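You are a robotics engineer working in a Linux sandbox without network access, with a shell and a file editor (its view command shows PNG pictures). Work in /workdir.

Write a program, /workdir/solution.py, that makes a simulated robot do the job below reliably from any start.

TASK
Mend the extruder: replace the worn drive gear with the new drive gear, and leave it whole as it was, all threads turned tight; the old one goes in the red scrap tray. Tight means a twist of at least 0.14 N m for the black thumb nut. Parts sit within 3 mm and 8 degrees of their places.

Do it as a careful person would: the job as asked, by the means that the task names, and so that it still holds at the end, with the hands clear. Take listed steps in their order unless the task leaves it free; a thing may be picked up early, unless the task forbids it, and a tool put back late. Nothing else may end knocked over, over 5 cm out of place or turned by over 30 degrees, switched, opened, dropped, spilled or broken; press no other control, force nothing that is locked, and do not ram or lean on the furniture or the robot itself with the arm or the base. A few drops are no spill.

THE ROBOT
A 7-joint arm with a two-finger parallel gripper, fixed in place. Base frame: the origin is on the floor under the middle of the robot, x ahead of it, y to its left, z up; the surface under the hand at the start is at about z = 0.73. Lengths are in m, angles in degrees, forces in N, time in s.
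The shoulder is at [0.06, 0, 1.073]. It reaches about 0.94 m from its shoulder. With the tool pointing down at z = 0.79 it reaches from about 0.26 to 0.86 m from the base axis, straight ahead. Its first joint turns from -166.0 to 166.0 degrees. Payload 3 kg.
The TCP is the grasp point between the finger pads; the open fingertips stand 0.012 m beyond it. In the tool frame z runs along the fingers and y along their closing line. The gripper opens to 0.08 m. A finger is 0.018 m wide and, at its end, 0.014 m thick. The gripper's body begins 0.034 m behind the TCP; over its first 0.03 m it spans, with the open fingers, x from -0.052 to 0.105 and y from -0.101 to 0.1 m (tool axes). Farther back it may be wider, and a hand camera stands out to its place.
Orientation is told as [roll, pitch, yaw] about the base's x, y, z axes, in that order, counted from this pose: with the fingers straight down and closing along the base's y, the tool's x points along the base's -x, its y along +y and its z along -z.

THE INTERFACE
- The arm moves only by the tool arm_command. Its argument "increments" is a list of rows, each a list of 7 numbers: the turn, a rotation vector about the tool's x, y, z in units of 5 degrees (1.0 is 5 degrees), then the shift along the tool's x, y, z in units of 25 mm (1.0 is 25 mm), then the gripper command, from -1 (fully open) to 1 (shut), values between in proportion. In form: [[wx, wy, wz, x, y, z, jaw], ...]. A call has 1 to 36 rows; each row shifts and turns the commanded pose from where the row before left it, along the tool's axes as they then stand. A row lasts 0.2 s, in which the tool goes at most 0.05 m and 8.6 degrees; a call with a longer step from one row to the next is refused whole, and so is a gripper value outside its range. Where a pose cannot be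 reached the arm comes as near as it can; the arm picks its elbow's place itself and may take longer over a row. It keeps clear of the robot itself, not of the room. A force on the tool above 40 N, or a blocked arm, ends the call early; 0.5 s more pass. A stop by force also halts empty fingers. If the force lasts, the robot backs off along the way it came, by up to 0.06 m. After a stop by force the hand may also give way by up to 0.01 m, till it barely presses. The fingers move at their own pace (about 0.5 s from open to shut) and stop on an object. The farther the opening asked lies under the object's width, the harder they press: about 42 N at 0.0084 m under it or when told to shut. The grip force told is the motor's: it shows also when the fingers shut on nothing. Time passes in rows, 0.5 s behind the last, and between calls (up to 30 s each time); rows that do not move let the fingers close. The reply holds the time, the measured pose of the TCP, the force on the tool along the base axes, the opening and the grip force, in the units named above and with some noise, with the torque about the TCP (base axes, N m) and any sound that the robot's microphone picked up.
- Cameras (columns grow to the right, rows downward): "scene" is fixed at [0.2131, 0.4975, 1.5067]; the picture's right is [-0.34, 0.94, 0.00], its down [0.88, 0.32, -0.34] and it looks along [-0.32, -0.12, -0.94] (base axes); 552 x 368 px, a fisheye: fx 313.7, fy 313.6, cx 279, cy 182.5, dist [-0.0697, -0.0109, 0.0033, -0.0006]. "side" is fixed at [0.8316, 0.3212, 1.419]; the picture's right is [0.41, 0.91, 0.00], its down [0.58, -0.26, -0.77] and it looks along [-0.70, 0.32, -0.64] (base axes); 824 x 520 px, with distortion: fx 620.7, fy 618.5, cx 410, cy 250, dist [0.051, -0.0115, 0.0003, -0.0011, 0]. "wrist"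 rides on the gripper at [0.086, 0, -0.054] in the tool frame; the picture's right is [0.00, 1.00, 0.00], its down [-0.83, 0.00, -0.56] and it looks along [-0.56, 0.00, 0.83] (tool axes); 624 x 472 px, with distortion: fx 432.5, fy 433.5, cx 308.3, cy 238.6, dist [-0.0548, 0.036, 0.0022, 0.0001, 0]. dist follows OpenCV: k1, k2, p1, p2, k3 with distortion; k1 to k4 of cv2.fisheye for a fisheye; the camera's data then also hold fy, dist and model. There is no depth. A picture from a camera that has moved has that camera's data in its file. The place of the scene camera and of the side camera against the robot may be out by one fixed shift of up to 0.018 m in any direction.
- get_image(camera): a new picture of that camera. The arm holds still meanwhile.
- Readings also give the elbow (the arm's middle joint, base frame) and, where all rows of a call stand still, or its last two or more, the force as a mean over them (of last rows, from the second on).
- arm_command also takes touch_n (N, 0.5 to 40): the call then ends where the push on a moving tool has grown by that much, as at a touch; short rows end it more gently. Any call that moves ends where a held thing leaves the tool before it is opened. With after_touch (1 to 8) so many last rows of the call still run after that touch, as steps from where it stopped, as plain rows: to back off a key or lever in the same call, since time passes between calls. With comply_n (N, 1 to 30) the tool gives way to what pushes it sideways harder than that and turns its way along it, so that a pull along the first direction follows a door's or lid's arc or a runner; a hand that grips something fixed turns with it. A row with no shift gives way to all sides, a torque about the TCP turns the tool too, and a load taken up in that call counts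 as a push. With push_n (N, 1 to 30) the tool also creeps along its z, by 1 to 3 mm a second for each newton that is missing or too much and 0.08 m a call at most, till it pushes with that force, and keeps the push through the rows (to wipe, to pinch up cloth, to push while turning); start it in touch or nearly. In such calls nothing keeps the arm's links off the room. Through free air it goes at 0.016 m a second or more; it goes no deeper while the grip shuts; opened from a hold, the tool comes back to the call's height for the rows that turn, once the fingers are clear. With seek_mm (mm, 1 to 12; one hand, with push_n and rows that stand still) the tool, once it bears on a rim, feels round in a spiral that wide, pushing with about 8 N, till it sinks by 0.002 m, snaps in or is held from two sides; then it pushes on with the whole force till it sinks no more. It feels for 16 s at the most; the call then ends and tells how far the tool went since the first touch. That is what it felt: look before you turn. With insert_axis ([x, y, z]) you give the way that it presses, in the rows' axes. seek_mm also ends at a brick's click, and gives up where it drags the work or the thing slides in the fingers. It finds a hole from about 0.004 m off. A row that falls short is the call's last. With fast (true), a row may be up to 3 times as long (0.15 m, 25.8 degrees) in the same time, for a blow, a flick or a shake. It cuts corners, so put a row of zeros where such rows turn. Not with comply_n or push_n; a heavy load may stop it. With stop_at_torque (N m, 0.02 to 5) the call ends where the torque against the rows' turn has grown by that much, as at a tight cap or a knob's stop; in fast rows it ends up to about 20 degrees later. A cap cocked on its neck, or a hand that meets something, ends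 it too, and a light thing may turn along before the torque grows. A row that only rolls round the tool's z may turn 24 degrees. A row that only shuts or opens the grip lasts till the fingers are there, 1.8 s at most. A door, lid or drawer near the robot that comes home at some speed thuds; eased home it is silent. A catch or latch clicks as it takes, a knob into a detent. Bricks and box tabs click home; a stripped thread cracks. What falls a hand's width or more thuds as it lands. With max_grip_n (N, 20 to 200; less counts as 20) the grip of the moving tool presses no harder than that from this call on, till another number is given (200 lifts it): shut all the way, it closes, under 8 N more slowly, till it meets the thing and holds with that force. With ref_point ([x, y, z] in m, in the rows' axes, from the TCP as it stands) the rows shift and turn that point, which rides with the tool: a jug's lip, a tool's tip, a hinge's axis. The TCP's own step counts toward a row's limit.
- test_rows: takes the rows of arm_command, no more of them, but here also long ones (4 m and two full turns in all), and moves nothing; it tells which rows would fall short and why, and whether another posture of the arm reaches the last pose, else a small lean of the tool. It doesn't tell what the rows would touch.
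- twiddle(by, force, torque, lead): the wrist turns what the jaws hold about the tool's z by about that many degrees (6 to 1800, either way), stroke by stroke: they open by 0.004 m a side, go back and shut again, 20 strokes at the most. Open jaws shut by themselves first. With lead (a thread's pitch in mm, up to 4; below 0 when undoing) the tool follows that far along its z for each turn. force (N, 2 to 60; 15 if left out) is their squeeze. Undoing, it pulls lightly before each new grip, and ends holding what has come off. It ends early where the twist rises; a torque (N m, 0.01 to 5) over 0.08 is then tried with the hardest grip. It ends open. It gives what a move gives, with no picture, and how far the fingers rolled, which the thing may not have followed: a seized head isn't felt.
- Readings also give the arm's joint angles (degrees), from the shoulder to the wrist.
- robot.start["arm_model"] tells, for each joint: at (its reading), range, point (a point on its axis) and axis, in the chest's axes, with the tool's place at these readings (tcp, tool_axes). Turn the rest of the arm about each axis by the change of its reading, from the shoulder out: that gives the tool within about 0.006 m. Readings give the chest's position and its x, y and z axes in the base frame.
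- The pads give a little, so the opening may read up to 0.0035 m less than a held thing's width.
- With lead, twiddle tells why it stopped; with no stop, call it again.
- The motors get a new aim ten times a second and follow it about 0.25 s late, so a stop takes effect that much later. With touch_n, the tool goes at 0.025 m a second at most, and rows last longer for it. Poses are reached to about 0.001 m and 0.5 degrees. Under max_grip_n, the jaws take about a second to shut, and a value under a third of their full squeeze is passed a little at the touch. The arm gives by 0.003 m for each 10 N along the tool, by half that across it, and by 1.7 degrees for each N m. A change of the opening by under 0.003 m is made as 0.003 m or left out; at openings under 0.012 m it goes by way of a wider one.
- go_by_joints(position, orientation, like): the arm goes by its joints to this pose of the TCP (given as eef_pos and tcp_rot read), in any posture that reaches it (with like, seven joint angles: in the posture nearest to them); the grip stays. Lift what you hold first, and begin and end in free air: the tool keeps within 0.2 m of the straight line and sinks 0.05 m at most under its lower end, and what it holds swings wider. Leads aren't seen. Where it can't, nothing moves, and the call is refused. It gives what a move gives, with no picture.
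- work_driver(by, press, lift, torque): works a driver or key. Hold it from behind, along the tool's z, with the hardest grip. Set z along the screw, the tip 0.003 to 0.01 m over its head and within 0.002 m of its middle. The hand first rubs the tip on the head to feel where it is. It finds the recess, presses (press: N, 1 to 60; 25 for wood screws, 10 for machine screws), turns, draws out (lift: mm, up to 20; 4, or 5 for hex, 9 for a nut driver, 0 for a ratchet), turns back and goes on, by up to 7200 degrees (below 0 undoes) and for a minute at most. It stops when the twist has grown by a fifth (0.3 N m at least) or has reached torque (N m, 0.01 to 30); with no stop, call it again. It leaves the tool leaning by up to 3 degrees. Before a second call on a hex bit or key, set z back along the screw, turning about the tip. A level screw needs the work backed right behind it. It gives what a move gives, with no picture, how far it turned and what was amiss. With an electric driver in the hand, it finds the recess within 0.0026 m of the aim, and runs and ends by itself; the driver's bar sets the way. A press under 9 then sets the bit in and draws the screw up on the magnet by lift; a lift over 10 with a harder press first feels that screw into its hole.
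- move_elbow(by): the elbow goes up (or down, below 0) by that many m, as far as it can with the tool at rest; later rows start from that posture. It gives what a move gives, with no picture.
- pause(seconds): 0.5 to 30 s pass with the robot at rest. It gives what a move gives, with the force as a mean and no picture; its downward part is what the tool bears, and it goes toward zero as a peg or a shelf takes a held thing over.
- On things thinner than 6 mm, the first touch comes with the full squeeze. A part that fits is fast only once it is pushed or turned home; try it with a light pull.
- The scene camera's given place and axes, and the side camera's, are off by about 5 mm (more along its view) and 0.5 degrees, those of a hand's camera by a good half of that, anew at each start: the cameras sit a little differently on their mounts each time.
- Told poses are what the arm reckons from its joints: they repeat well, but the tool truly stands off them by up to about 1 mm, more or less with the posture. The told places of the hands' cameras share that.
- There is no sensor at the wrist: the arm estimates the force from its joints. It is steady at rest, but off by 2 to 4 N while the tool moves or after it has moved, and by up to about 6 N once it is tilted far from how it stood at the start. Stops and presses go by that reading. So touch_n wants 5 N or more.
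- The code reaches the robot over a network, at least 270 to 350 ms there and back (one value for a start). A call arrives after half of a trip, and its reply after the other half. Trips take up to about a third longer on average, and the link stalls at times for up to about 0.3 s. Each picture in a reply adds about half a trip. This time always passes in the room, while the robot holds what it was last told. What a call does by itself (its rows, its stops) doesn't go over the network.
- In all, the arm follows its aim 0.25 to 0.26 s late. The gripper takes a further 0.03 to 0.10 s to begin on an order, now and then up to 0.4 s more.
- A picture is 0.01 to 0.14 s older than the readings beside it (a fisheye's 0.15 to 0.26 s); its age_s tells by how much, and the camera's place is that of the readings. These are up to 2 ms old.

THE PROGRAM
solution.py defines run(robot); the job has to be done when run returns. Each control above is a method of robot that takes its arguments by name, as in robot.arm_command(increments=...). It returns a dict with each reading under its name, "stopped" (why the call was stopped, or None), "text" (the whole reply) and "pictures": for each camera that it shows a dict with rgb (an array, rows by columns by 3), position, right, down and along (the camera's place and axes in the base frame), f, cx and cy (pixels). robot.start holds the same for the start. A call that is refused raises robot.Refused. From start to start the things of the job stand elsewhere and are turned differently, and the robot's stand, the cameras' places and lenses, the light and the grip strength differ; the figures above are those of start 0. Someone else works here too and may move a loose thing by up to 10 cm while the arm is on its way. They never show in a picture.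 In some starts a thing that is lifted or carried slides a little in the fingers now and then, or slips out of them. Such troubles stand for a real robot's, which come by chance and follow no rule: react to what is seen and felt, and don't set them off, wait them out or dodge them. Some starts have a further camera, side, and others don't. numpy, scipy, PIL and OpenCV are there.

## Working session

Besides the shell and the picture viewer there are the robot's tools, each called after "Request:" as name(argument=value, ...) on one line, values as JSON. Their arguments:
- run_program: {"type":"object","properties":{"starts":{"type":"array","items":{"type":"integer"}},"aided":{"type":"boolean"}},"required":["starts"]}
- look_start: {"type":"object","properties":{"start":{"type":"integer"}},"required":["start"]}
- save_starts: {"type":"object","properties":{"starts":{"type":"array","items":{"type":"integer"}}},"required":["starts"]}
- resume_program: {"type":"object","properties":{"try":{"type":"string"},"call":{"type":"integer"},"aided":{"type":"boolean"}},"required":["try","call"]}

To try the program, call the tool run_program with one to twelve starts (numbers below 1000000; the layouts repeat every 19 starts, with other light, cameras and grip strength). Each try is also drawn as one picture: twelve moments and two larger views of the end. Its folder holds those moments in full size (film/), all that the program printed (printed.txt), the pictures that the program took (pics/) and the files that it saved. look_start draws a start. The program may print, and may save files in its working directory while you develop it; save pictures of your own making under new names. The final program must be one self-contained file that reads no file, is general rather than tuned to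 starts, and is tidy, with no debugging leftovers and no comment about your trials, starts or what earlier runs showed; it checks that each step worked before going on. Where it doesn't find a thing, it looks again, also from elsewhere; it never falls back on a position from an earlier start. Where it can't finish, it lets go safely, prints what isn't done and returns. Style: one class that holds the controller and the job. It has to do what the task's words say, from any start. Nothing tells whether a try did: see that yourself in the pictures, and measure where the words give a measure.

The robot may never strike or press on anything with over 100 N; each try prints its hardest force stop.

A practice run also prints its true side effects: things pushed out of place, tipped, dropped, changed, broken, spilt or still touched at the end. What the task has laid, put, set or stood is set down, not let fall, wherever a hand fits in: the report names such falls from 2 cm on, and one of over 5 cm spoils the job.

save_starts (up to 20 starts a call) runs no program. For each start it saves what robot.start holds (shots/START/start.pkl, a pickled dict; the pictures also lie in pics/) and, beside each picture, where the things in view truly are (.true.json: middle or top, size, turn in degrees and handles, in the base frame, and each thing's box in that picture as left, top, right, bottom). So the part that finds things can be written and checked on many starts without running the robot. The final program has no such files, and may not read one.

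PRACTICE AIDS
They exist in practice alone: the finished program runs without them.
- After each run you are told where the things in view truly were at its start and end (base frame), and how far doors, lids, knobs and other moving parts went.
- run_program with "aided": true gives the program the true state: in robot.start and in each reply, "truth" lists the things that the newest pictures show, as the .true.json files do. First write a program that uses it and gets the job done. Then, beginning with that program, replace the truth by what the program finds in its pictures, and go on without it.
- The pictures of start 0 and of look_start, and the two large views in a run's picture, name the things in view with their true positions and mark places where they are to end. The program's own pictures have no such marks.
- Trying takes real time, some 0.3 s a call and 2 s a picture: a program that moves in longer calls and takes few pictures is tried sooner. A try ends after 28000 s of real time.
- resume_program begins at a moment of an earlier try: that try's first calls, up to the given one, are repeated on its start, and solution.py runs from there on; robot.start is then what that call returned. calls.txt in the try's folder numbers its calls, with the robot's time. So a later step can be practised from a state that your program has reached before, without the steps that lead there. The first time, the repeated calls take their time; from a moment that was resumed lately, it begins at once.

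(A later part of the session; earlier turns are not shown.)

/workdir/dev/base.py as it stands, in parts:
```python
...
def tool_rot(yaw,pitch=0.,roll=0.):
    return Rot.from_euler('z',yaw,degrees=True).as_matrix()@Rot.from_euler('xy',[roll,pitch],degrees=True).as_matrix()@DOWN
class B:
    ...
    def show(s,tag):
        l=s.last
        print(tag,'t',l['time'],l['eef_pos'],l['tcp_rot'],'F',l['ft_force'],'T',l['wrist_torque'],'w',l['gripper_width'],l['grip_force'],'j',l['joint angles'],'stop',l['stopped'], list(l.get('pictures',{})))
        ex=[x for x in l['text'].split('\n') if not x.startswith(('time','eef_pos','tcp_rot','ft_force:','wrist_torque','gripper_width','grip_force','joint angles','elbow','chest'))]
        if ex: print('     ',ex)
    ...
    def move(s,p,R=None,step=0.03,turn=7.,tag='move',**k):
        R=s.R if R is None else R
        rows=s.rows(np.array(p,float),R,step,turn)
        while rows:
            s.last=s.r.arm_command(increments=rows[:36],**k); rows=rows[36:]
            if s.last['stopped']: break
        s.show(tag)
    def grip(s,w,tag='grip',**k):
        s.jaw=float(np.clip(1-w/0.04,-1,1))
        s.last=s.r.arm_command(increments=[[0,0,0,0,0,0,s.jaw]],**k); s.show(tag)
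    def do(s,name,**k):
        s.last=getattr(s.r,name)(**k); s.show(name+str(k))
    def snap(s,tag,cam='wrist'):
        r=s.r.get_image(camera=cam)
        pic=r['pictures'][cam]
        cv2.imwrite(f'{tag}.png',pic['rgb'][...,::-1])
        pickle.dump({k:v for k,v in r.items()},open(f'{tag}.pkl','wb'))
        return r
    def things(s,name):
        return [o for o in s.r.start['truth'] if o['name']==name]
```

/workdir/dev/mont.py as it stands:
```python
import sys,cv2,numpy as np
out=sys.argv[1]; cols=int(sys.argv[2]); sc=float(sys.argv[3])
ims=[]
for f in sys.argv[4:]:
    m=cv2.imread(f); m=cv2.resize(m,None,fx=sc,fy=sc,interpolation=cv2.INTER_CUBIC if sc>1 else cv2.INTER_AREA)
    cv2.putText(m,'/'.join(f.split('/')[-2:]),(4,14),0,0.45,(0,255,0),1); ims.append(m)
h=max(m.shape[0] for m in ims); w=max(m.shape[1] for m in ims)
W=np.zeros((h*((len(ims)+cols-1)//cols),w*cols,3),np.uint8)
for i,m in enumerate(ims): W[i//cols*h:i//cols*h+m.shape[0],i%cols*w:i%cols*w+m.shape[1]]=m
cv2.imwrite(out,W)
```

View /workdir/dev/a.png

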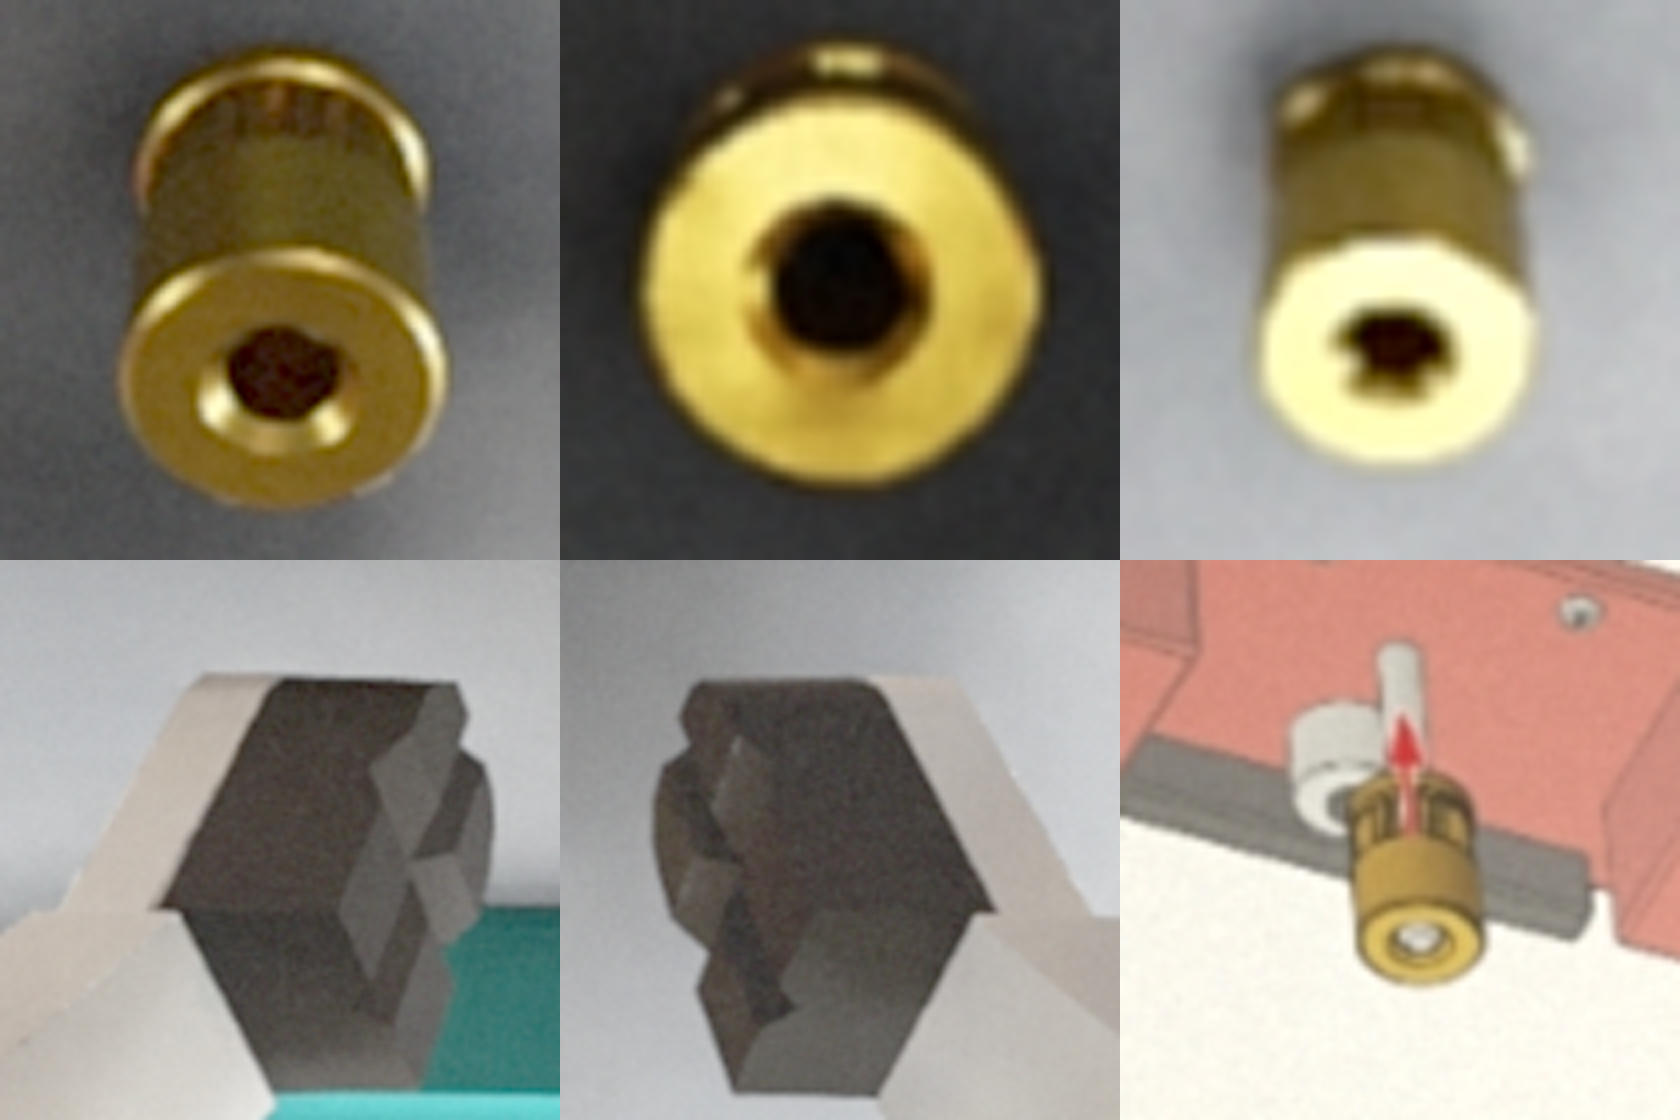

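View /workdir/runs/002_start0/film.png

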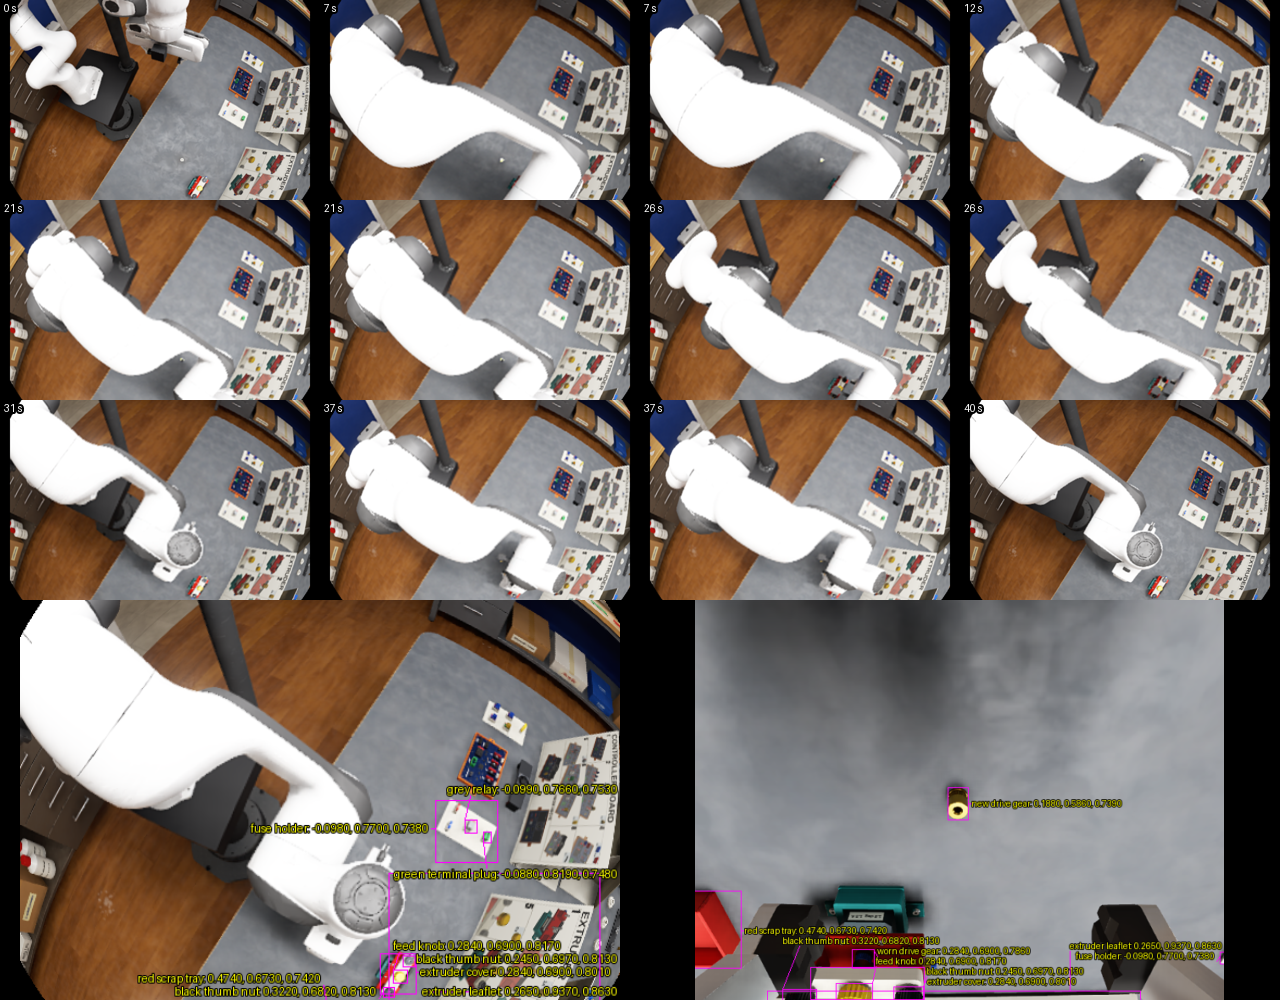

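```bash
cd /workdir; cat > dev/e2.py <<'E'
def tr(b,names):
    r=b.r.get_image(camera='wrist')
    for o in r['truth']:
        if any(n in o['name'] for n in names): print('     truth',o['name'],o.get('centre'),o.get('yaw'),o.get('tilt'))
def run(robot):
    b=B(robot)
    c=b.things('extruder cover')[0]
    C=np.array(c['centre']); ey=c['yaw']
    ux=np.array([np.cos(np.radians(ey)),np.sin(np.radians(ey)),0]); uy=np.array([-ux[1],ux[0],0])
    at=lambda x,y,z: np.array([C[0],C[1],z])+ux*x+uy*y
    b.move(at(0,-0.1,1.0),tool_rot(ey+90))
    R=tool_rot(ey+180)
    b.jaw=1-0.044/0.04
    T=at(0,0,0.86); print('target',T,ey+180)
    b.move(T,R)
    b.do('pause',seconds=1)
    b.last=robot.arm_command(increments=[[0,0,0,0,0,0,b.jaw]]*2); b.show('zero')
    b.move(T,R)
    b.move(T,R)
    b.move(T,R)
    b.move(T+[0.0005,0,0],R)
    b.move(T+[0.001,0,0],R)
    b.move(T+[0.001,0.001,0],R)
    b.move(T,R)
    b.snap('k0')
    b.move(at(0,0,0.822),R,step=0.01,touch_n=10)
    b.move(at(0,0,0.822),R,step=0.01)
    b.snap('k1')
    b.grip(0)
    b.do('pause',seconds=0.5)
    b.snap('k2')
    for i in range(6):
        b.move(b.p+[0,0,0.003],R,step=0.001)
    b.move(at(0,0,0.86),R,step=0.01)
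    b.snap('k3'); tr(b,['knob'])
    b.move(at(0.08,-0.1,0.86),R)
    b.move(at(0.08,-0.1,0.76),R)
    b.move(at(0.08,-0.1,0.735),R,step=0.002,touch_n=6)
    b.snap('k4'); tr(b,['knob'])
    b.grip(0.044)
    b.move(at(0.08,-0.1,0.86),R)
    tr(b,['knob'])
    b.jaw=1-0.034/0.04
    b.move(at(0.039,0,0.86),R)
    b.move(at(0.039,0,0.86),R)
    b.snap('n0')
    b.move(at(0.039,0,0.820),R,step=0.01,touch_n=10)
    b.move(at(0.039,0,0.820),R,step=0.01)
    b.snap('n1')
    b.do('twiddle',by=-360,force=40,lead=-1.0)
    b.snap('n2'); tr(b,['nut'])
    b.do('twiddle',by=-360,force=20,lead=-1.0)
    b.snap('n3'); tr(b,['nut'])
E
cat dev/base.py dev/e2.py > solution.py
```

```text
(no output)
```

Request:
run_program(starts=[0], aided=true)

```text
start 0: the program ran to its end; ended at 132 s after 47 calls; force stops 0; side effects: none; picture: runs/003_start0/film.png
truly, at the start (base frame, m): new drive gear middle [0.188, 0.586, 0.739], turned -101.0 degrees; extruder cover middle [0.284, 0.69, 0.801], turned -11.0 degrees; black thumb nut middle [0.245, 0.697, 0.813], turned -11.0 degrees; black thumb nut middle [0.322, 0.682, 0.813], turned -11.0 degrees; feed knob middle [0.284, 0.69, 0.817], turned -11.0 degrees; worn drive gear middle [0.284, 0.69, 0.786], turned -11.0 degrees; red scrap tray top [0.474, 0.673, 0.734], turned -11.0 degrees
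truly, at the end (base frame, m): new drive gear middle [0.188, 0.586, 0.739], turned -101.0 degrees; extruder cover middle [0.284, 0.69, 0.801], turned -11.0 degrees; black thumb nut middle [0.245, 0.697, 0.813], turned -11.0 degrees; black thumb nut middle [0.322, 0.682, 0.815], turned -11.0 degrees; feed knob middle [0.344, 0.578, 0.739], turned -11.0 degrees; red scrap tray top [0.474, 0.673, 0.734], turned -11.0 degrees; red scrap tray middle [0.474, 0.673, 0.742], turned -11.0 degrees; extruder leaflet middle [0.265, 0.937, 0.863], turned -9.0 degrees; blue fuse middle [-0.083, 0.714, 0.749], turned -11.0 degrees; grey relay middle [-0.099, 0.766, 0.753], turned -11.0 degrees; fuse holder middle [-0.098, 0.77, 0.738], turned -11.0 degrees; green terminal plug middle [-0.088, 0.819, 0.748], turned -11.0 degrees
y as much as was asked; the commanded pose now lies on the row's line, as far along as the tool got"]
     truth feed knob [0.344, 0.577, 0.739] -11.0 0
grip t 50.0 [0.3439, 0.5766, 0.7436] [-0.4, 0.0, 169.2] F [-2.2, -1.0, -0.8] T [0.02, -0.05, -0.03] w 0.0441 0.1 j [46.0, 47.8, 18.1, 102.2, -24.4, 33.5, -90.2] stop None []
      ['mean force: [-1.6, -0.86, -0.32]', "joints allow a turn about the tool's z of: [250.0, -140.0]"]
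move t 51.7 [0.3435, 0.5768, 0.8606] [0.2, -0.1, 168.7] F [-1.5, -0.3, -0.8] T [0.15, 0.04, -0.02] w 0.0441 0.1 j [41.6, 34.6, 24.1, 105.4, -19.4, 44.2, -92.8] stop None []
      ["joints allow a turn about the tool's z of: [250.0, -130.0]"]
     truth feed knob [0.344, 0.578, 0.739] -11.0 0
move t 54.0 [0.3223, 0.6831, 0.8591] [0.4, 0.2, 169.2] F [-1.1, -1.3, 1.0] T [0.08, 0.02, -0.01] w 0.034 0.1 j [52.1, 49.7, 23.0, 78.9, -21.4, 56.1, -89.3] stop None []
      ["joints allow a turn about the tool's z of: [230.0, -130.0]"]
move t 55.2 [0.3219, 0.682, 0.8597] [-0.2, -0.1, 169.1] F [-1.3, -1.1, 0.4] T [0.14, 0.04, -0.03] w 0.034 0.0 j [51.6, 49.1, 23.2, 80.0, -21.2, 55.0, -89.4] stop None []
      ["joints allow a turn about the tool's z of: [230.0, -130.0]"]
move t 58.3 [0.3233, 0.6826, 0.8204] [-0.2, -0.1, 168.6] F [-1.8, -1.2, 0.9] T [0.09, -0.1, -0.03] w 0.034 0.0 j [52.3, 53.0, 22.1, 79.1, -22.3, 52.0, -88.5] stop None []
      ["joints allow a turn about the tool's z of: [230.0, -130.0]"]
move t 59.4 [0.3213, 0.6829, 0.8205] [0.2, 0.2, 169.2] F [-1.1, 0.2, 0.2] T [-0.02, -0.01, 0.12] w 0.034 0.1 j [52.6, 53.1, 22.1, 78.7, -22.5, 52.7, -88.7] stop None []
      ["joints allow a turn about the tool's z of: [230.0, -130.0]"]
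twiddle{'by': -360, 'force': 40, 'lead': -1.0} t 94.6 [0.3224, 0.6817, 0.8212] [0.0, 0.1, 169.2] F [-1.1, -2.0, -0.9] T [0.36, -0.05, 0.08] w 0.0311 0.0 j [50.0, 53.8, 25.6, 78.9, -25.9, 53.1, -87.2] stop None []
      ['mean force: [-0.93, -2.03, -0.81]', 'fingers rolled: -360.0', 'strokes: 4']
     truth black thumb nut [0.245, 0.697, 0.813] -11.0 0
     truth black thumb nut [0.322, 0.682, 0.814] -11.0 0
twiddle{'by': -360, 'force': 20, 'lead': -1.0} t 130.5 [0.3215, 0.6821, 0.8222] [0.1, 0.3, 169.5] F [-1.0, -0.5, 0.5] T [0.19, 0.09, 0.13] w 0.0315 0.1 j [49.1, 54.1, 27.0, 78.9, -27.6, 53.6, -86.5] stop None []
      ['mean force: [-0.99, -0.47, 0.43]', 'fingers rolled: -360.0', 'strokes: 4']
     truth black thumb nut [0.245, 0.697, 0.813] -11.0 0
     truth black thumb nut [0.322, 0.682, 0.815] -11.0 0
```

```bash
cd /workdir; sed -i 's/"joints allow a turn about the tool.s z of: [^"]*"//' runs/003_start0/printed.txt; grep -v '^ *\[\]' runs/003_start0/printed.txt | sed 's/ j \[[^]]*\]//' | head -50; cd runs/003_start0;  python3 ../../dev/mont.py ../../dev/a.png 3 0.9 k0.png k1.png k2.png k3.png k4.png n0.png n1.png n2.png n3.png
```

```text
move t 3.4 [0.2647, 0.5925, 1.0] [0.1, 0.1, 79.0] F [-0.5, 0.1, -0.4] T [-0.1, 0.1, -0.12] w 0.08 0.0 stop None []
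target [0.284 0.69  0.86 ] 169.0
move t 7.0 [0.2841, 0.6901, 0.8594] [-0.2, -0.1, 169.1] F [-1.4, -1.3, -0.7] T [0.19, -0.09, -0.14] w 0.0441 0.0 stop None []
pause{'seconds': 1} t 8.9 [0.2844, 0.6897, 0.8591] [-0.2, -0.1, 168.9] F [-1.9, -0.8, -1.9] T [0.11, -0.09, -0.08] w 0.0441 0.0 stop None []
      ['mean force: [-1.95, -0.76, -1.87]']
zero t 10.2 [0.2844, 0.6897, 0.8591] [-0.2, -0.1, 168.9] F [-1.9, -0.8, -1.8] T [0.11, -0.09, -0.09] w 0.0441 0.1 stop None []
      ['mean force: [-1.98, -0.72, -1.86]', ]
move t 11.3 [0.2846, 0.6896, 0.8601] [0.3, 0.2, 168.9] F [-0.5, -0.7, -1.4] T [0.11, 0.03, -0.12] w 0.0441 0.1 stop None []
move t 12.5 [0.2833, 0.6908, 0.8599] [-0.2, -0.1, 169.4] F [-1.4, -1.4, -0.3] T [0.17, -0.07, -0.1] w 0.0441 0.0 stop None []
move t 13.7 [0.2839, 0.6898, 0.8599] [-0.2, -0.1, 168.9] F [-1.9, -1.4, 0.0] T [0.21, -0.07, -0.02] w 0.0441 0.0 stop None []
move t 14.8 [0.2849, 0.6902, 0.8609] [0.3, 0.2, 168.9] F [-1.1, -0.4, -0.7] T [0.1, 0.03, -0.03] w 0.0441 0.1 stop None []
move t 15.9 [0.2842, 0.6898, 0.8598] [-0.2, -0.1, 168.9] F [-1.2, -1.2, -0.5] T [0.27, 0.1, -0.06] w 0.0441 0.2 stop None []
move t 17.1 [0.2852, 0.6911, 0.8589] [0.3, 0.2, 168.9] F [-1.1, -1.0, -0.8] T [0.15, -0.06, -0.17] w 0.0441 0.1 stop None []
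move t 18.2 [0.2844, 0.6898, 0.8609] [-0.2, -0.1, 169.4] F [-1.4, -1.7, -0.2] T [0.27, 0.01, -0.11] w 0.0441 0.1 stop None []
move t 21.4 [0.284, 0.69, 0.8217] [-0.1, -0.1, 168.9] F [-0.7, 1.3, 0.0] T [-0.11, 0.09, -0.02] w 0.0441 0.1 stop None []
move t 22.4 [0.2835, 0.69, 0.8215] [0.3, 0.1, 168.9] F [-1.8, 0.0, -0.4] T [0.06, -0.02, 0.03] w 0.0441 0.1 stop None []
grip t 24.8 [0.284, 0.6894, 0.8218] [0.3, 0.1, 168.8] F [-1.5, -4.1, 0.6] T [0.09, -0.08, 0.06] w 0.0231 42.2 stop None []
      ['mean force: [-1.74, -2.66, -0.06]', ]
pause{'seconds': 0.5} t 26.4 [0.284, 0.6894, 0.8218] [0.3, 0.1, 168.8] F [-1.7, -4.0, 0.4] T [0.1, -0.09, 0.05] w 0.0231 41.9 stop None []
      ['mean force: [-1.59, -4.01, 0.46]']
move t 28.6 [0.284, 0.6893, 0.8218] [0.2, 0.0, 169.2] F [-0.8, -2.1, -6.3] T [-0.09, -0.14, 0.0] w 0.0231 41.8 stop None []
move t 30.3 [0.2841, 0.6898, 0.8289] [-0.5, 0.2, 168.8] F [-1.0, -4.0, -2.3] T [0.02, 0.02, -0.11] w 0.0231 41.9 stop None []
      [, 'heard: pop']
move t 32.2 [0.284, 0.6902, 0.8308] [0.1, 0.0, 169.3] F [-0.3, -1.1, -1.1] T [0.2, -0.05, 0.07] w 0.0231 42.2 stop None []
move t 33.9 [0.2841, 0.6901, 0.8332] [0.1, 0.0, 168.8] F [-0.8, -0.2, -0.7] T [0.13, -0.04, 0.02] w 0.0231 41.8 stop None []
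move t 35.6 [0.2843, 0.6899, 0.8359] [0.1, 0.0, 168.8] F [-1.1, -0.2, -1.4] T [0.16, -0.02, 0.04] w 0.0231 42.1 stop None []
move t 37.5 [0.2838, 0.69, 0.8385] [-0.2, -0.1, 169.2] F [-0.9, -2.0, -1.7] T [0.31, -0.01, -0.02] w 0.0231 42.1 stop None []
move t 39.1 [0.2835, 0.6899, 0.8609] [-0.2, -0.1, 169.2] F [0.0, -0.7, -1.3] T [0.21, 0.14, 0.07] w 0.0231 42.1 stop None []
     truth feed knob [0.283, 0.69, 0.855] -11.0 0
move t 42.4 [0.3438, 0.5762, 0.8604] [0.3, -0.1, 168.7] F [-1.7, -0.8, -0.7] T [0.07, -0.07, -0.02] w 0.0231 41.6 stop None []
move t 44.2 [0.3439, 0.5765, 0.7598] [0.1, 0.3, 169.1] F [-1.9, -2.0, 0.0] T [0.28, 0.03, 0.01] w 0.0231 42.2 stop None []
move t 47.4 [0.3437, 0.5773, 0.7436] [0.1, 0.2, 169.2] F [-1.4, -0.7, 0.9] T [0.11, 0.05, -0.02] w 0.0231 41.6 stop stopped in row 12: the force on the tool changed by as much as was asked; the commanded pose now lies on the row's line, as far along as the tool got []
      [, "stopped in row 12: the force on the tool changed by as much as was asked; the commanded pose now lies on the row's line, as far along as the tool got"]
     truth feed knob [0.344, 0.577, 0.739] -11.0 0
grip t 50.0 [0.3439, 0.5766, 0.7436] [-0.4, 0.0, 169.2] F [-2.2, -1.0, -0.8] T [0.02, -0.05, -0.03] w 0.0441 0.1 stop None []
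      ['mean force: [-1.6, -0.86, -0.32]', ]
move t 51.7 [0.3435, 0.5768, 0.8606] [0.2, -0.1, 168.7] F [-1.5, -0.3, -0.8] T [0.15, 0.04, -0.02] w 0.0441 0.1 stop None []
     truth feed knob [0.344, 0.578, 0.739] -11.0 0
move t 54.0 [0.3223, 0.6831, 0.8591] [0.4, 0.2, 169.2] F [-1.1, -1.3, 1.0] T [0.08, 0.02, -0.01] w 0.034 0.1 stop None []
move t 55.2 [0.3219, 0.682, 0.8597] [-0.2, -0.1, 169.1] F [-1.3, -1.1, 0.4] T [0.14, 0.04, -0.03] w 0.034 0.0 stop None []
move t 58.3 [0.3233, 0.6826, 0.8204] [-0.2, -0.1, 168.6] F [-1.8, -1.2, 0.9] T [0.09, -0.1, -0.03] w 0.034 0.0 stop None []
move t 59.4 [0.3213, 0.6829, 0.8205] [0.2, 0.2, 169.2] F [-1.1, 0.2, 0.2] T [-0.02, -0.01, 0.12] w 0.034 0.1 stop None []
twiddle{'by': -360, 'force': 40, 'lead': -1.0} t 94.6 [0.3224, 0.6817, 0.8212] [0.0, 0.1, 169.2] F [-1.1, -2.0, -0.9] T [0.36, -0.05, 0.08] w 0.0311 0.0 stop None []
      ['mean force: [-0.93, -2.03, -0.81]', 'fingers rolled: -360.0', 'strokes: 4']
     truth black thumb nut [0.245, 0.697, 0.813] -11.0 0
     truth black thumb nut [0.322, 0.682, 0.814] -11.0 0
twiddle{'by': -360, 'force': 20, 'lead': -1.0} t 130.5 [0.3215, 0.6821, 0.8222] [0.1, 0.3, 169.5] F [-1.0, -0.5, 0.5] T [0.19, 0.09, 0.13] w 0.0315 0.1 stop None []
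      ['mean force: [-0.99, -0.47, 0.43]', 'fingers rolled: -360.0', 'strokes: 4']
     truth black thumb nut [0.245, 0.697, 0.813] -11.0 0
     truth black thumb nut [0.322, 0.682, 0.815] -11.0 0
```

View /workdir/dev/a.png

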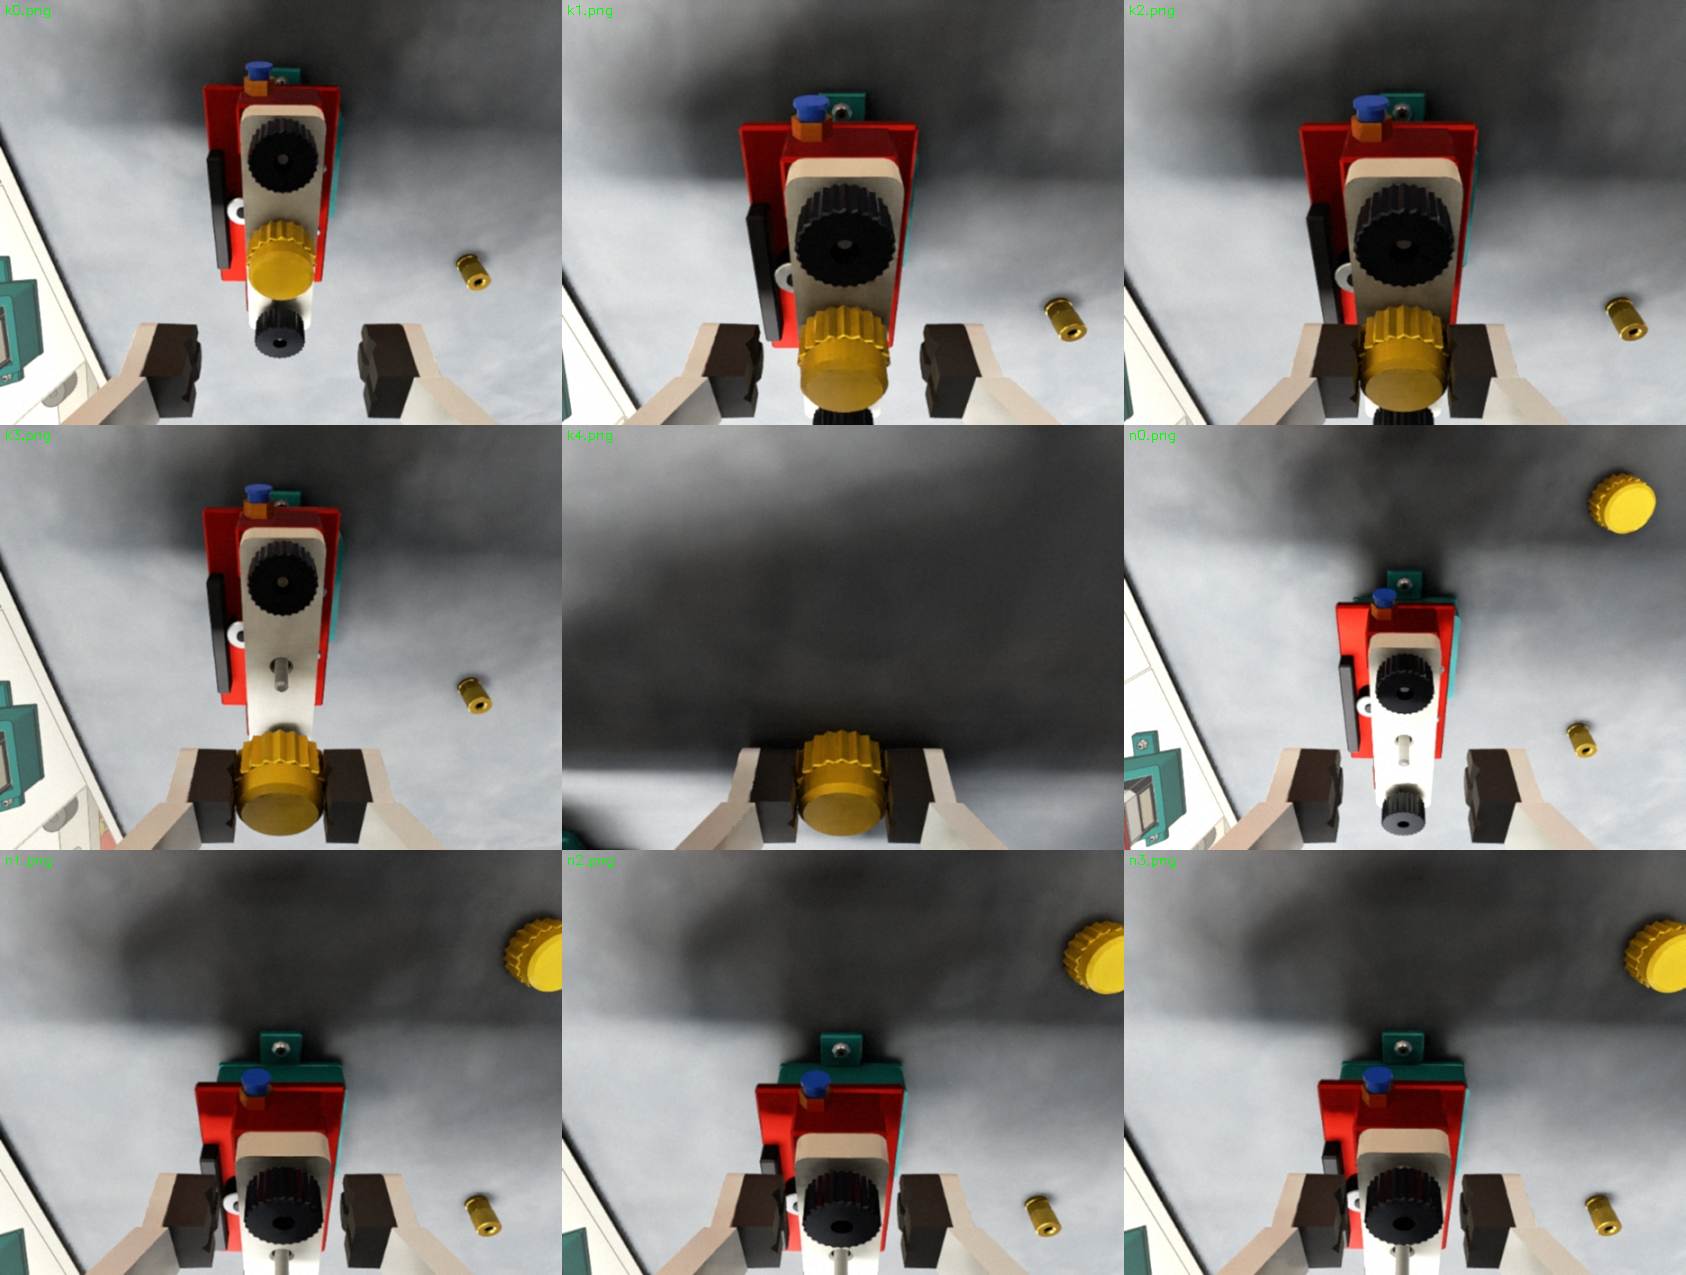

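```bash
cd /workdir; python3 - <<'E'
s=open('dev/base.py').read()
s=s.replace("'elbow','chest')","'elbow','chest','joints allow','stopped in')").replace("'j',l['joint angles'],'stop',l['stopped'], list(l.get('pictures',{}))","'j7',l['joint angles'][6],(l['stopped'] or '')[:70]")
s+='''
def tr(b,names):
    r=b.r.get_image(camera='wrist')
    for o in r['truth']:
        if any(n in o['name'] for n in names): print('     truth',o['name'],o.get('centre'),o.get('yaw'),o.get('tilt'))
'''
open('dev/base.py','w').write(s)
E
cat > dev/e3.py <<'E'
def run(robot):
    b=B(robot)
    C=np.array([0.2837,0.6898,0.801]); ey=-11
    ux=np.array([np.cos(np.radians(ey)),np.sin(np.radians(ey)),0]); uy=np.array([-ux[1],ux[0],0])
    at=lambda x,y,z: np.array([C[0],C[1],z])+ux*x+uy*y
    R=tool_rot(ey+180)
    b.do('twiddle',by=-1800,force=20,lead=-1.0)
    print(b.last)
    b.snap('n4'); tr(b,['nut'])
E
cat dev/base.py dev/e3.py > solution.py
```

```text
(no output)
```

Request:
resume_program(try="003_start0", call=47, aided=true)

```text
start 0: the program ran to its end; ended at 195 s after 3 calls; force stops 0; side effects: none; picture: runs/004_start0/film.png
truly, at the start (base frame, m): new drive gear middle [0.188, 0.586, 0.739], turned -101.0 degrees; extruder cover middle [0.284, 0.69, 0.801], turned -11.0 degrees; black thumb nut middle [0.245, 0.697, 0.813], turned -11.0 degrees; black thumb nut middle [0.322, 0.682, 0.813], turned -11.0 degrees; feed knob middle [0.284, 0.69, 0.817], turned -11.0 degrees; worn drive gear middle [0.284, 0.69, 0.786], turned -11.0 degrees; red scrap tray top [0.474, 0.673, 0.734], turned -11.0 degrees
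truly, at the end (base frame, m): new drive gear middle [0.188, 0.586, 0.739], turned -101.0 degrees; extruder cover middle [0.284, 0.69, 0.801], turned -11.0 degrees; black thumb nut middle [0.245, 0.697, 0.813], turned -11.0 degrees; black thumb nut middle [0.322, 0.682, 0.816], turned 97.0 degrees; feed knob middle [0.344, 0.578, 0.739], turned -11.0 degrees; worn drive gear middle [0.284, 0.69, 0.786], turned -11.0 degrees; red scrap tray top [0.474, 0.673, 0.734], turned -11.0 degrees; red scrap tray middle [0.474, 0.673, 0.742], turned -11.0 degrees; extruder leaflet middle [0.265, 0.937, 0.863], turned -9.0 degrees; blue fuse middle [-0.083, 0.714, 0.749], turned -11.0 degrees; grey relay middle [-0.099, 0.766, 0.753], turned -11.0 degrees; fuse holder middle [-0.098, 0.77, 0.738], turned -11.0 degrees; green terminal plug middle [-0.088, 0.819, 0.748], turned -11.0 degrees
5.4, 58.4, -189.6]\nelbow: [0.2651, 0.232, 1.178]\nchest position: [-0.0001, -0.0, 1.0729]\nchest axes: [[1.0, 0.0, 0.0], [0.0, 1.0, 0.0], [0.0, 0.0, 1.0]]\nfingers rolled: -830.0\nstrokes: 6', 'time': 193.8, 'eef_pos': [0.3217, 0.6821, 0.825], 'tcp_rot': [0.7, 0.6, -79.7], 'ft_force': [-2.2, -0.7, -1.4], 'mean force': [-2.2, -0.55, -1.57], 'wrist_torque': [0.18, -0.13, -0.06], 'gripper_width': 0.0313, 'grip_force': 0.0, 'joint angles': [37.8, 60.3, 44.0, 78.5, -45.4, 58.4, -189.6], 'elbow': [0.2651, 0.232, 1.178], 'chest position': [-0.0001, -0.0, 1.0729], 'chest axes': [[1.0, 0.0, 0.0], [0.0, 1.0, 0.0], [0.0, 0.0, 1.0]], 'fingers rolled': -830.0, 'strokes': 6, 'truth': [{'name': 'new drive gear', 'centre': [0.188, 0.586, 0.739], 'size': [0.014, 0.014, 0.019], 'yaw': -101.0, 'tilt': 0, 'foot_top_z': [0.73, 0.749]}, {'name': 'extruder cover', 'centre': [0.284, 0.69, 0.801], 'size': [0.096, 0.026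, 0.009], 'yaw': -11.0, 'tilt': 0, 'foot_top_z': [0.797, 0.806]}, {'name': 'black thumb nut', 'centre': [0.245, 0.697, 0.813], 'size': [0.02, 0.02, 0.014], 'yaw': -11.0, 'tilt': 0, 'foot_top_z': [0.806, 0.82]}, {'name': 'black thumb nut', 'centre': [0.322, 0.682, 0.816], 'size': [0.02, 0.02, 0.014], 'yaw': 97.0, 'tilt': 0, 'foot_top_z': [0.809, 0.823]}, {'name': 'feed knob', 'centre': [0.344, 0.578, 0.739], 'size': [0.024, 0.024, 0.017], 'yaw': -11.0, 'tilt': 0, 'foot_top_z': [0.73, 0.747]}, {'name': 'red scrap tray', 'top': [0.474, 0.673, 0.734], 'size': [0.092, 0.072], 'yaw': -11.0}, {'name': 'red scrap tray', 'centre': [0.474, 0.673, 0.742], 'size': [0.1, 0.08, 0.024], 'yaw': -11.0, 'tilt': 0, 'foot_top_z': [0.73, 0.754]}, {'name': 'extruder leaflet', 'centre': [0.265, 0.937, 0.863], 'size': [0.42, 0.193, 0.265], 'yaw': -9.0, 'tilt': 0, 'foot_top_z': [0.73, 0.995]}, {'name': 'blue fuse', 'centre': [-0.083, 0.714, 0.749], 'size': [0.019, 0.005, 0.019], 'yaw': -11.0, 'tilt': 0, 'foot_top_z': [0.74, 0.759]}, {'name': 'grey relay', 'centre': [-0.099, 0.766, 0.753], 'size': [0.022, 0.016, 0.03], 'yaw': -11.0, 'tilt': 0, 'foot_top_z': [0.738, 0.768]}, {'name': 'fuse holder', 'centre': [-0.098, 0.77, 0.738], 'size': [0.092, 0.15, 0.016], 'yaw': -11.0, 'tilt': 0, 'foot_top_z': [0.73, 0.746]}, {'name': 'green terminal plug', 'centre': [-0.088, 0.819, 0.748], 'size': [0.021, 0.014, 0.022], 'yaw': -11.0, 'tilt': 0, 'foot_top_z': [0.737, 0.759]}], 'pictures': {}}
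     truth black thumb nut [0.245, 0.697, 0.813] -11.0 0
     truth black thumb nut [0.322, 0.682, 0.816] 97.0 0
```

```bash
cd /workdir; cut -c1-900 runs/004_start0/printed.txt; cat runs/004_start0/calls.txt | tail -5
```

```text
twiddle{'by': -1800, 'force': 20, 'lead': -1.0} t 193.8 [0.3217, 0.6821, 0.825] [0.7, 0.6, -79.7] F [-2.2, -0.7, -1.4] T [0.18, -0.13, -0.06] w 0.0313 0.0 j7 -189.6 
      ['mean force: [-2.2, -0.55, -1.57]', 'fingers rolled: -830.0', 'strokes: 6']
{'stopped': None, 'text': 'time: 193.8\neef_pos: [0.3217, 0.6821, 0.825]\ntcp_rot: [0.7, 0.6, -79.7]\nft_force: [-2.2, -0.7, -1.4]\nmean force: [-2.2, -0.55, -1.57]\nwrist_torque: [0.18, -0.13, -0.06]\ngripper_width: 0.0313\ngrip_force: 0.0\njoint angles: [37.8, 60.3, 44.0, 78.5, -45.4, 58.4, -189.6]\nelbow: [0.2651, 0.232, 1.178]\nchest position: [-0.0001, -0.0, 1.0729]\nchest axes: [[1.0, 0.0, 0.0], [0.0, 1.0, 0.0], [0.0, 0.0, 1.0]]\nfingers rolled: -830.0\nstrokes: 6', 'time': 193.8, 'eef_pos': [0.3217, 0.6821, 0.825], 'tcp_rot': [0.7, 0.6, -79.7], 'ft_force': [-2.2, -0.7, -1.4], 'mean force': [-2.2, -0.55, -1.57], 'wrist_torque': [0.18, -0.13, -0.06], 'gripper_width': 0.0313, 'grip_force': 0.0, 'joint angles': [37.8, 60.3, 44.0, 78.5, -45.4, 58.4, -189.6], 'elbow': [0.2651, 0.232, 1.178], 'chest position': [-0.0001, -0.0, 1.0729], 'chest axes': [[1.0, 0.0, 0.0], [0.0, 1.0, 0.0], [0.0
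     truth black thumb nut [0.245, 0.697, 0.813] -11.0 0
     truth black thumb nut [0.322, 0.682, 0.816] 97.0 0
46 131.1 s get_image
47 131.7 s get_image
48 193.8 s twiddle
49 194.2 s get_image
50 194.8 s get_image
```

View /workdir/runs/004_start0/n4.png

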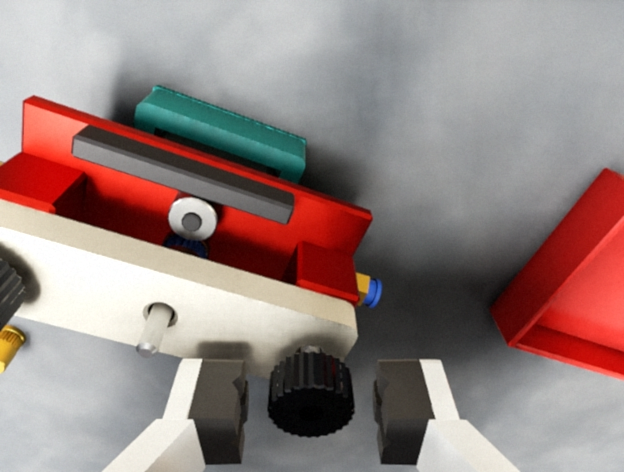

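```bash
cd /workdir; cat > dev/e3.py <<'E'
def run(robot):
    b=B(robot)
    C=np.array([0.2837,0.6898,0.801]); ey=-11
    ux=np.array([np.cos(np.radians(ey)),np.sin(np.radians(ey)),0]); uy=np.array([-ux[1],ux[0],0])
    at=lambda x,y,z: np.array([C[0],C[1],z])+ux*x+uy*y
    R=tool_rot(ey+180)
    b.jaw=1-0.031/0.04
    b.move(at(0.039,0,0.823),R)
    for i in range(6):
        b.do('twiddle',by=-360,force=20,lead=-0.8)
        b.snap(f'n{i}'); tr(b,['nut'])
        if b.last['grip_force']>3: break
    print(b.last['text'])
E
cat dev/base.py dev/e3.py > solution.py
```

```text
(no output)
```

Request:
resume_program(try="004_start0", call=50, aided=true)

```text
start 0: the program ran to its end; ended at 258 s after 7 calls; force stops 0; side effects: ext nut1 is still touched; picture: runs/005_start0/film.png
truly, at the start (base frame, m): new drive gear middle [0.188, 0.586, 0.739], turned -101.0 degrees; extruder cover middle [0.284, 0.69, 0.801], turned -11.0 degrees; black thumb nut middle [0.245, 0.697, 0.813], turned -11.0 degrees; black thumb nut middle [0.322, 0.682, 0.813], turned -11.0 degrees; feed knob middle [0.284, 0.69, 0.817], turned -11.0 degrees; worn drive gear middle [0.284, 0.69, 0.786], turned -11.0 degrees; red scrap tray top [0.474, 0.673, 0.734], turned -11.0 degrees
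truly, at the end (base frame, m): new drive gear middle [0.188, 0.586, 0.739], turned -101.0 degrees; extruder cover middle [0.284, 0.69, 0.801], turned -11.0 degrees; black thumb nut middle [0.245, 0.697, 0.813], turned -11.0 degrees; black thumb nut middle [0.322, 0.682, 0.823], turned 27.0 degrees; feed knob middle [0.344, 0.578, 0.739], turned -11.0 degrees; worn drive gear middle [0.284, 0.69, 0.786], turned -11.0 degrees; red scrap tray top [0.474, 0.673, 0.734], turned -11.0 degrees; red scrap tray middle [0.474, 0.673, 0.742], turned -11.0 degrees; extruder leaflet middle [0.265, 0.937, 0.863], turned -9.0 degrees; grey relay middle [-0.099, 0.766, 0.753], turned -11.0 degrees; fuse holder middle [-0.098, 0.77, 0.738], turned -11.0 degrees; green terminal plug middle [-0.088, 0.819, 0.748], turned -11.0 degrees
move t 199.1 [0.3215, 0.6823, 0.8235] [-0.1, 0.0, 168.7] F [-0.8, -0.4, -0.1] T [-0.09, -0.03, 0.15] w 0.0313 0.1 j7 -85.8 
twiddle{'by': -360, 'force': 20, 'lead': -0.8} t 233.8 [0.3227, 0.6818, 0.8245] [0.0, 0.1, 169.6] F [-0.2, -0.9, 0.2] T [0.13, 0.19, 0.04] w 0.0309 0.1 j7 -86.5 
      ['mean force: [-0.26, -0.87, 0.16]', 'fingers rolled: -360.0', 'strokes: 4']
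     truth black thumb nut [0.322, 0.682, 0.817] 97.0 0
twiddle{'by': -360, 'force': 20, 'lead': -0.8} t 256.7 [0.3222, 0.6814, 0.8309] [0.2, -0.2, -80.4] F [-0.1, -1.7, -1.4] T [0.21, 0.12, -0.12] w 0.0189 19.7 j7 -189.4 it has come off its thread and is still held
      ['fingers rolled: -290.0', 'strokes: 3', 'stopped: it has come off its thread and is still held']
     truth black thumb nut [0.245, 0.697, 0.813] -11.0 0
     truth black thumb nut [0.322, 0.682, 0.823] 27.0 0
time: 256.7
eef_pos: [0.3222, 0.6814, 0.8309]
tcp_rot: [0.2, -0.2, -80.4]
ft_force: [-0.1, -1.7, -1.4]
wrist_torque: [0.21, 0.12, -0.12]
gripper_width: 0.0189
grip_force: 19.7
joint angles: [37.9, 60.1, 44.4, 77.7, -44.8, 60.1, -189.4]
elbow: [0.264, 0.232, 1.179]
chest position: [-0.0001, -0.0, 1.0729]
chest axes: [[1.0, 0.0, 0.0], [0.0, 1.0, 0.0], [0.0, 0.0, 1.0]]
fingers rolled: -290.0
strokes: 3
stopped: it has come off its thread and is still held
```

```bash
cd /workdir; cat > dev/e4.py <<'E'
def run(robot):
    b=B(robot)
    C=np.array([0.2837,0.6898,0.801]); ey=-11
    ux=np.array([np.cos(np.radians(ey)),np.sin(np.radians(ey)),0]); uy=np.array([-ux[1],ux[0],0])
    at=lambda x,y,z: np.array([C[0],C[1],z])+ux*x+uy*y
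    R=tool_rot(ey+180); R9=tool_rot(ey+90)
    def view(T,yaw,dist,pitch,tag):
        R=tool_rot(yaw,pitch)
        cam=np.array([0.086,0,-0.054]); al=np.array([-0.56,0,0.83])
        b.move(T-R@(cam+al*dist),R)
        b.snap(tag)
    def put(x,y,R,w,name,z=0.76):
        b.move(at(x,y,0.86),R)
        b.move(at(x,y,z),R)
        b.move(at(x,y,0.73),R,step=0.002,touch_n=6)
        b.snap(name+'_put'); tr(b,[name])
        b.grip(w)
        b.move(at(x,y,0.78),R)
        b.snap(name+'_left');tr(b,[name])
        b.move(at(x,y,0.86),R)
    b.jaw=1
    b.move(b.p+[0,0,0.03],step=0.005)
    b.move(b.p,R)
    b.snap('nut_held'); tr(b,['nut'])
    put(0.04,-0.15,R,0.036,'nut')
    b.move(at(-0.039,0,0.86),R)
    b.move(at(-0.039,0,0.820),R,step=0.01)
    b.grip(0)
    # own turning
    rows=[[0,0,-2,0,0,-0.8*10/360/25,1.]]*9
    for i in range(2):
        b.last=robot.arm_command(increments=rows[:1]*(1 if i==0 else 8)); b.show('turn')
    b.grip(0.03)
    b.move(at(-0.039,0,0.820),R)
    tr(b,['nut'])
    for i in range(6):
        b.do('twiddle',by=-1800,force=20,lead=-0.8)
        if b.last['grip_force']>3: break
    b.jaw=1
    tr(b,['nut'])
    b.move(b.p+[0,0,0.03],step=0.005)
    b.move(b.p,R)
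    put(-0.01,-0.15,R,0.036,'nut')
    b.grip(0.08)
    view(C,ey+90,0.14,0,'c0')
    view(C,ey+135,0.14,0,'c1')
    view(C,ey+180,0.14,0,'c2')
    b.grip(0.038)
    b.move(at(0,0,0.86),R)
    b.move(at(0,0,0.807),R,step=0.005,touch_n=8)
    b.grip(0)
    b.snap('c3')
    for i in range(4):
        b.move(b.p+[0,0,0.005],R,step=0.001)
    b.move(at(0,0,0.86),R,step=0.01)
    b.snap('c4'); tr(b,['cover'])
    put(0.03,-0.2,R,0.044,'cover')
    b.grip(0.08)
    view(C,ey+180,0.14,0,'w0')
    view(C,ey+135,0.14,0,'w1')
    view(C,ey+45,0.14,0,'w2')
    view(C,ey+90,0.14,0,'w3')
    b.grip(0.024)
    b.move(at(0,0,0.86),R9)
    b.move(at(0,0,0.794),R9,step=0.005,touch_n=8)
    b.snap('w4')
    b.grip(0)
    b.snap('w5')
    for i in range(8):
        b.move(b.p+[0,0,0.003],R9,step=0.001)
    b.move(at(0,0,0.86),R9,step=0.005)
    b.snap('w6'); tr(b,['worn'])
    put(0.19,0.02,R9,0.03,'worn',0.765)
    b.grip(0.08)
    view(C,ey+180,0.14,0,'s0')
    view(C,ey+135,0.14,0,'s1')
    view(C,ey+45,0.14,0,'s2')
    view(C,ey+90,0.14,0,'s3')
    view(at(0,-0.1,0.74),ey+90,0.35,0,'s4')
E
cat dev/base.py dev/e4.py > solution.py
```

```text
(no output)
```

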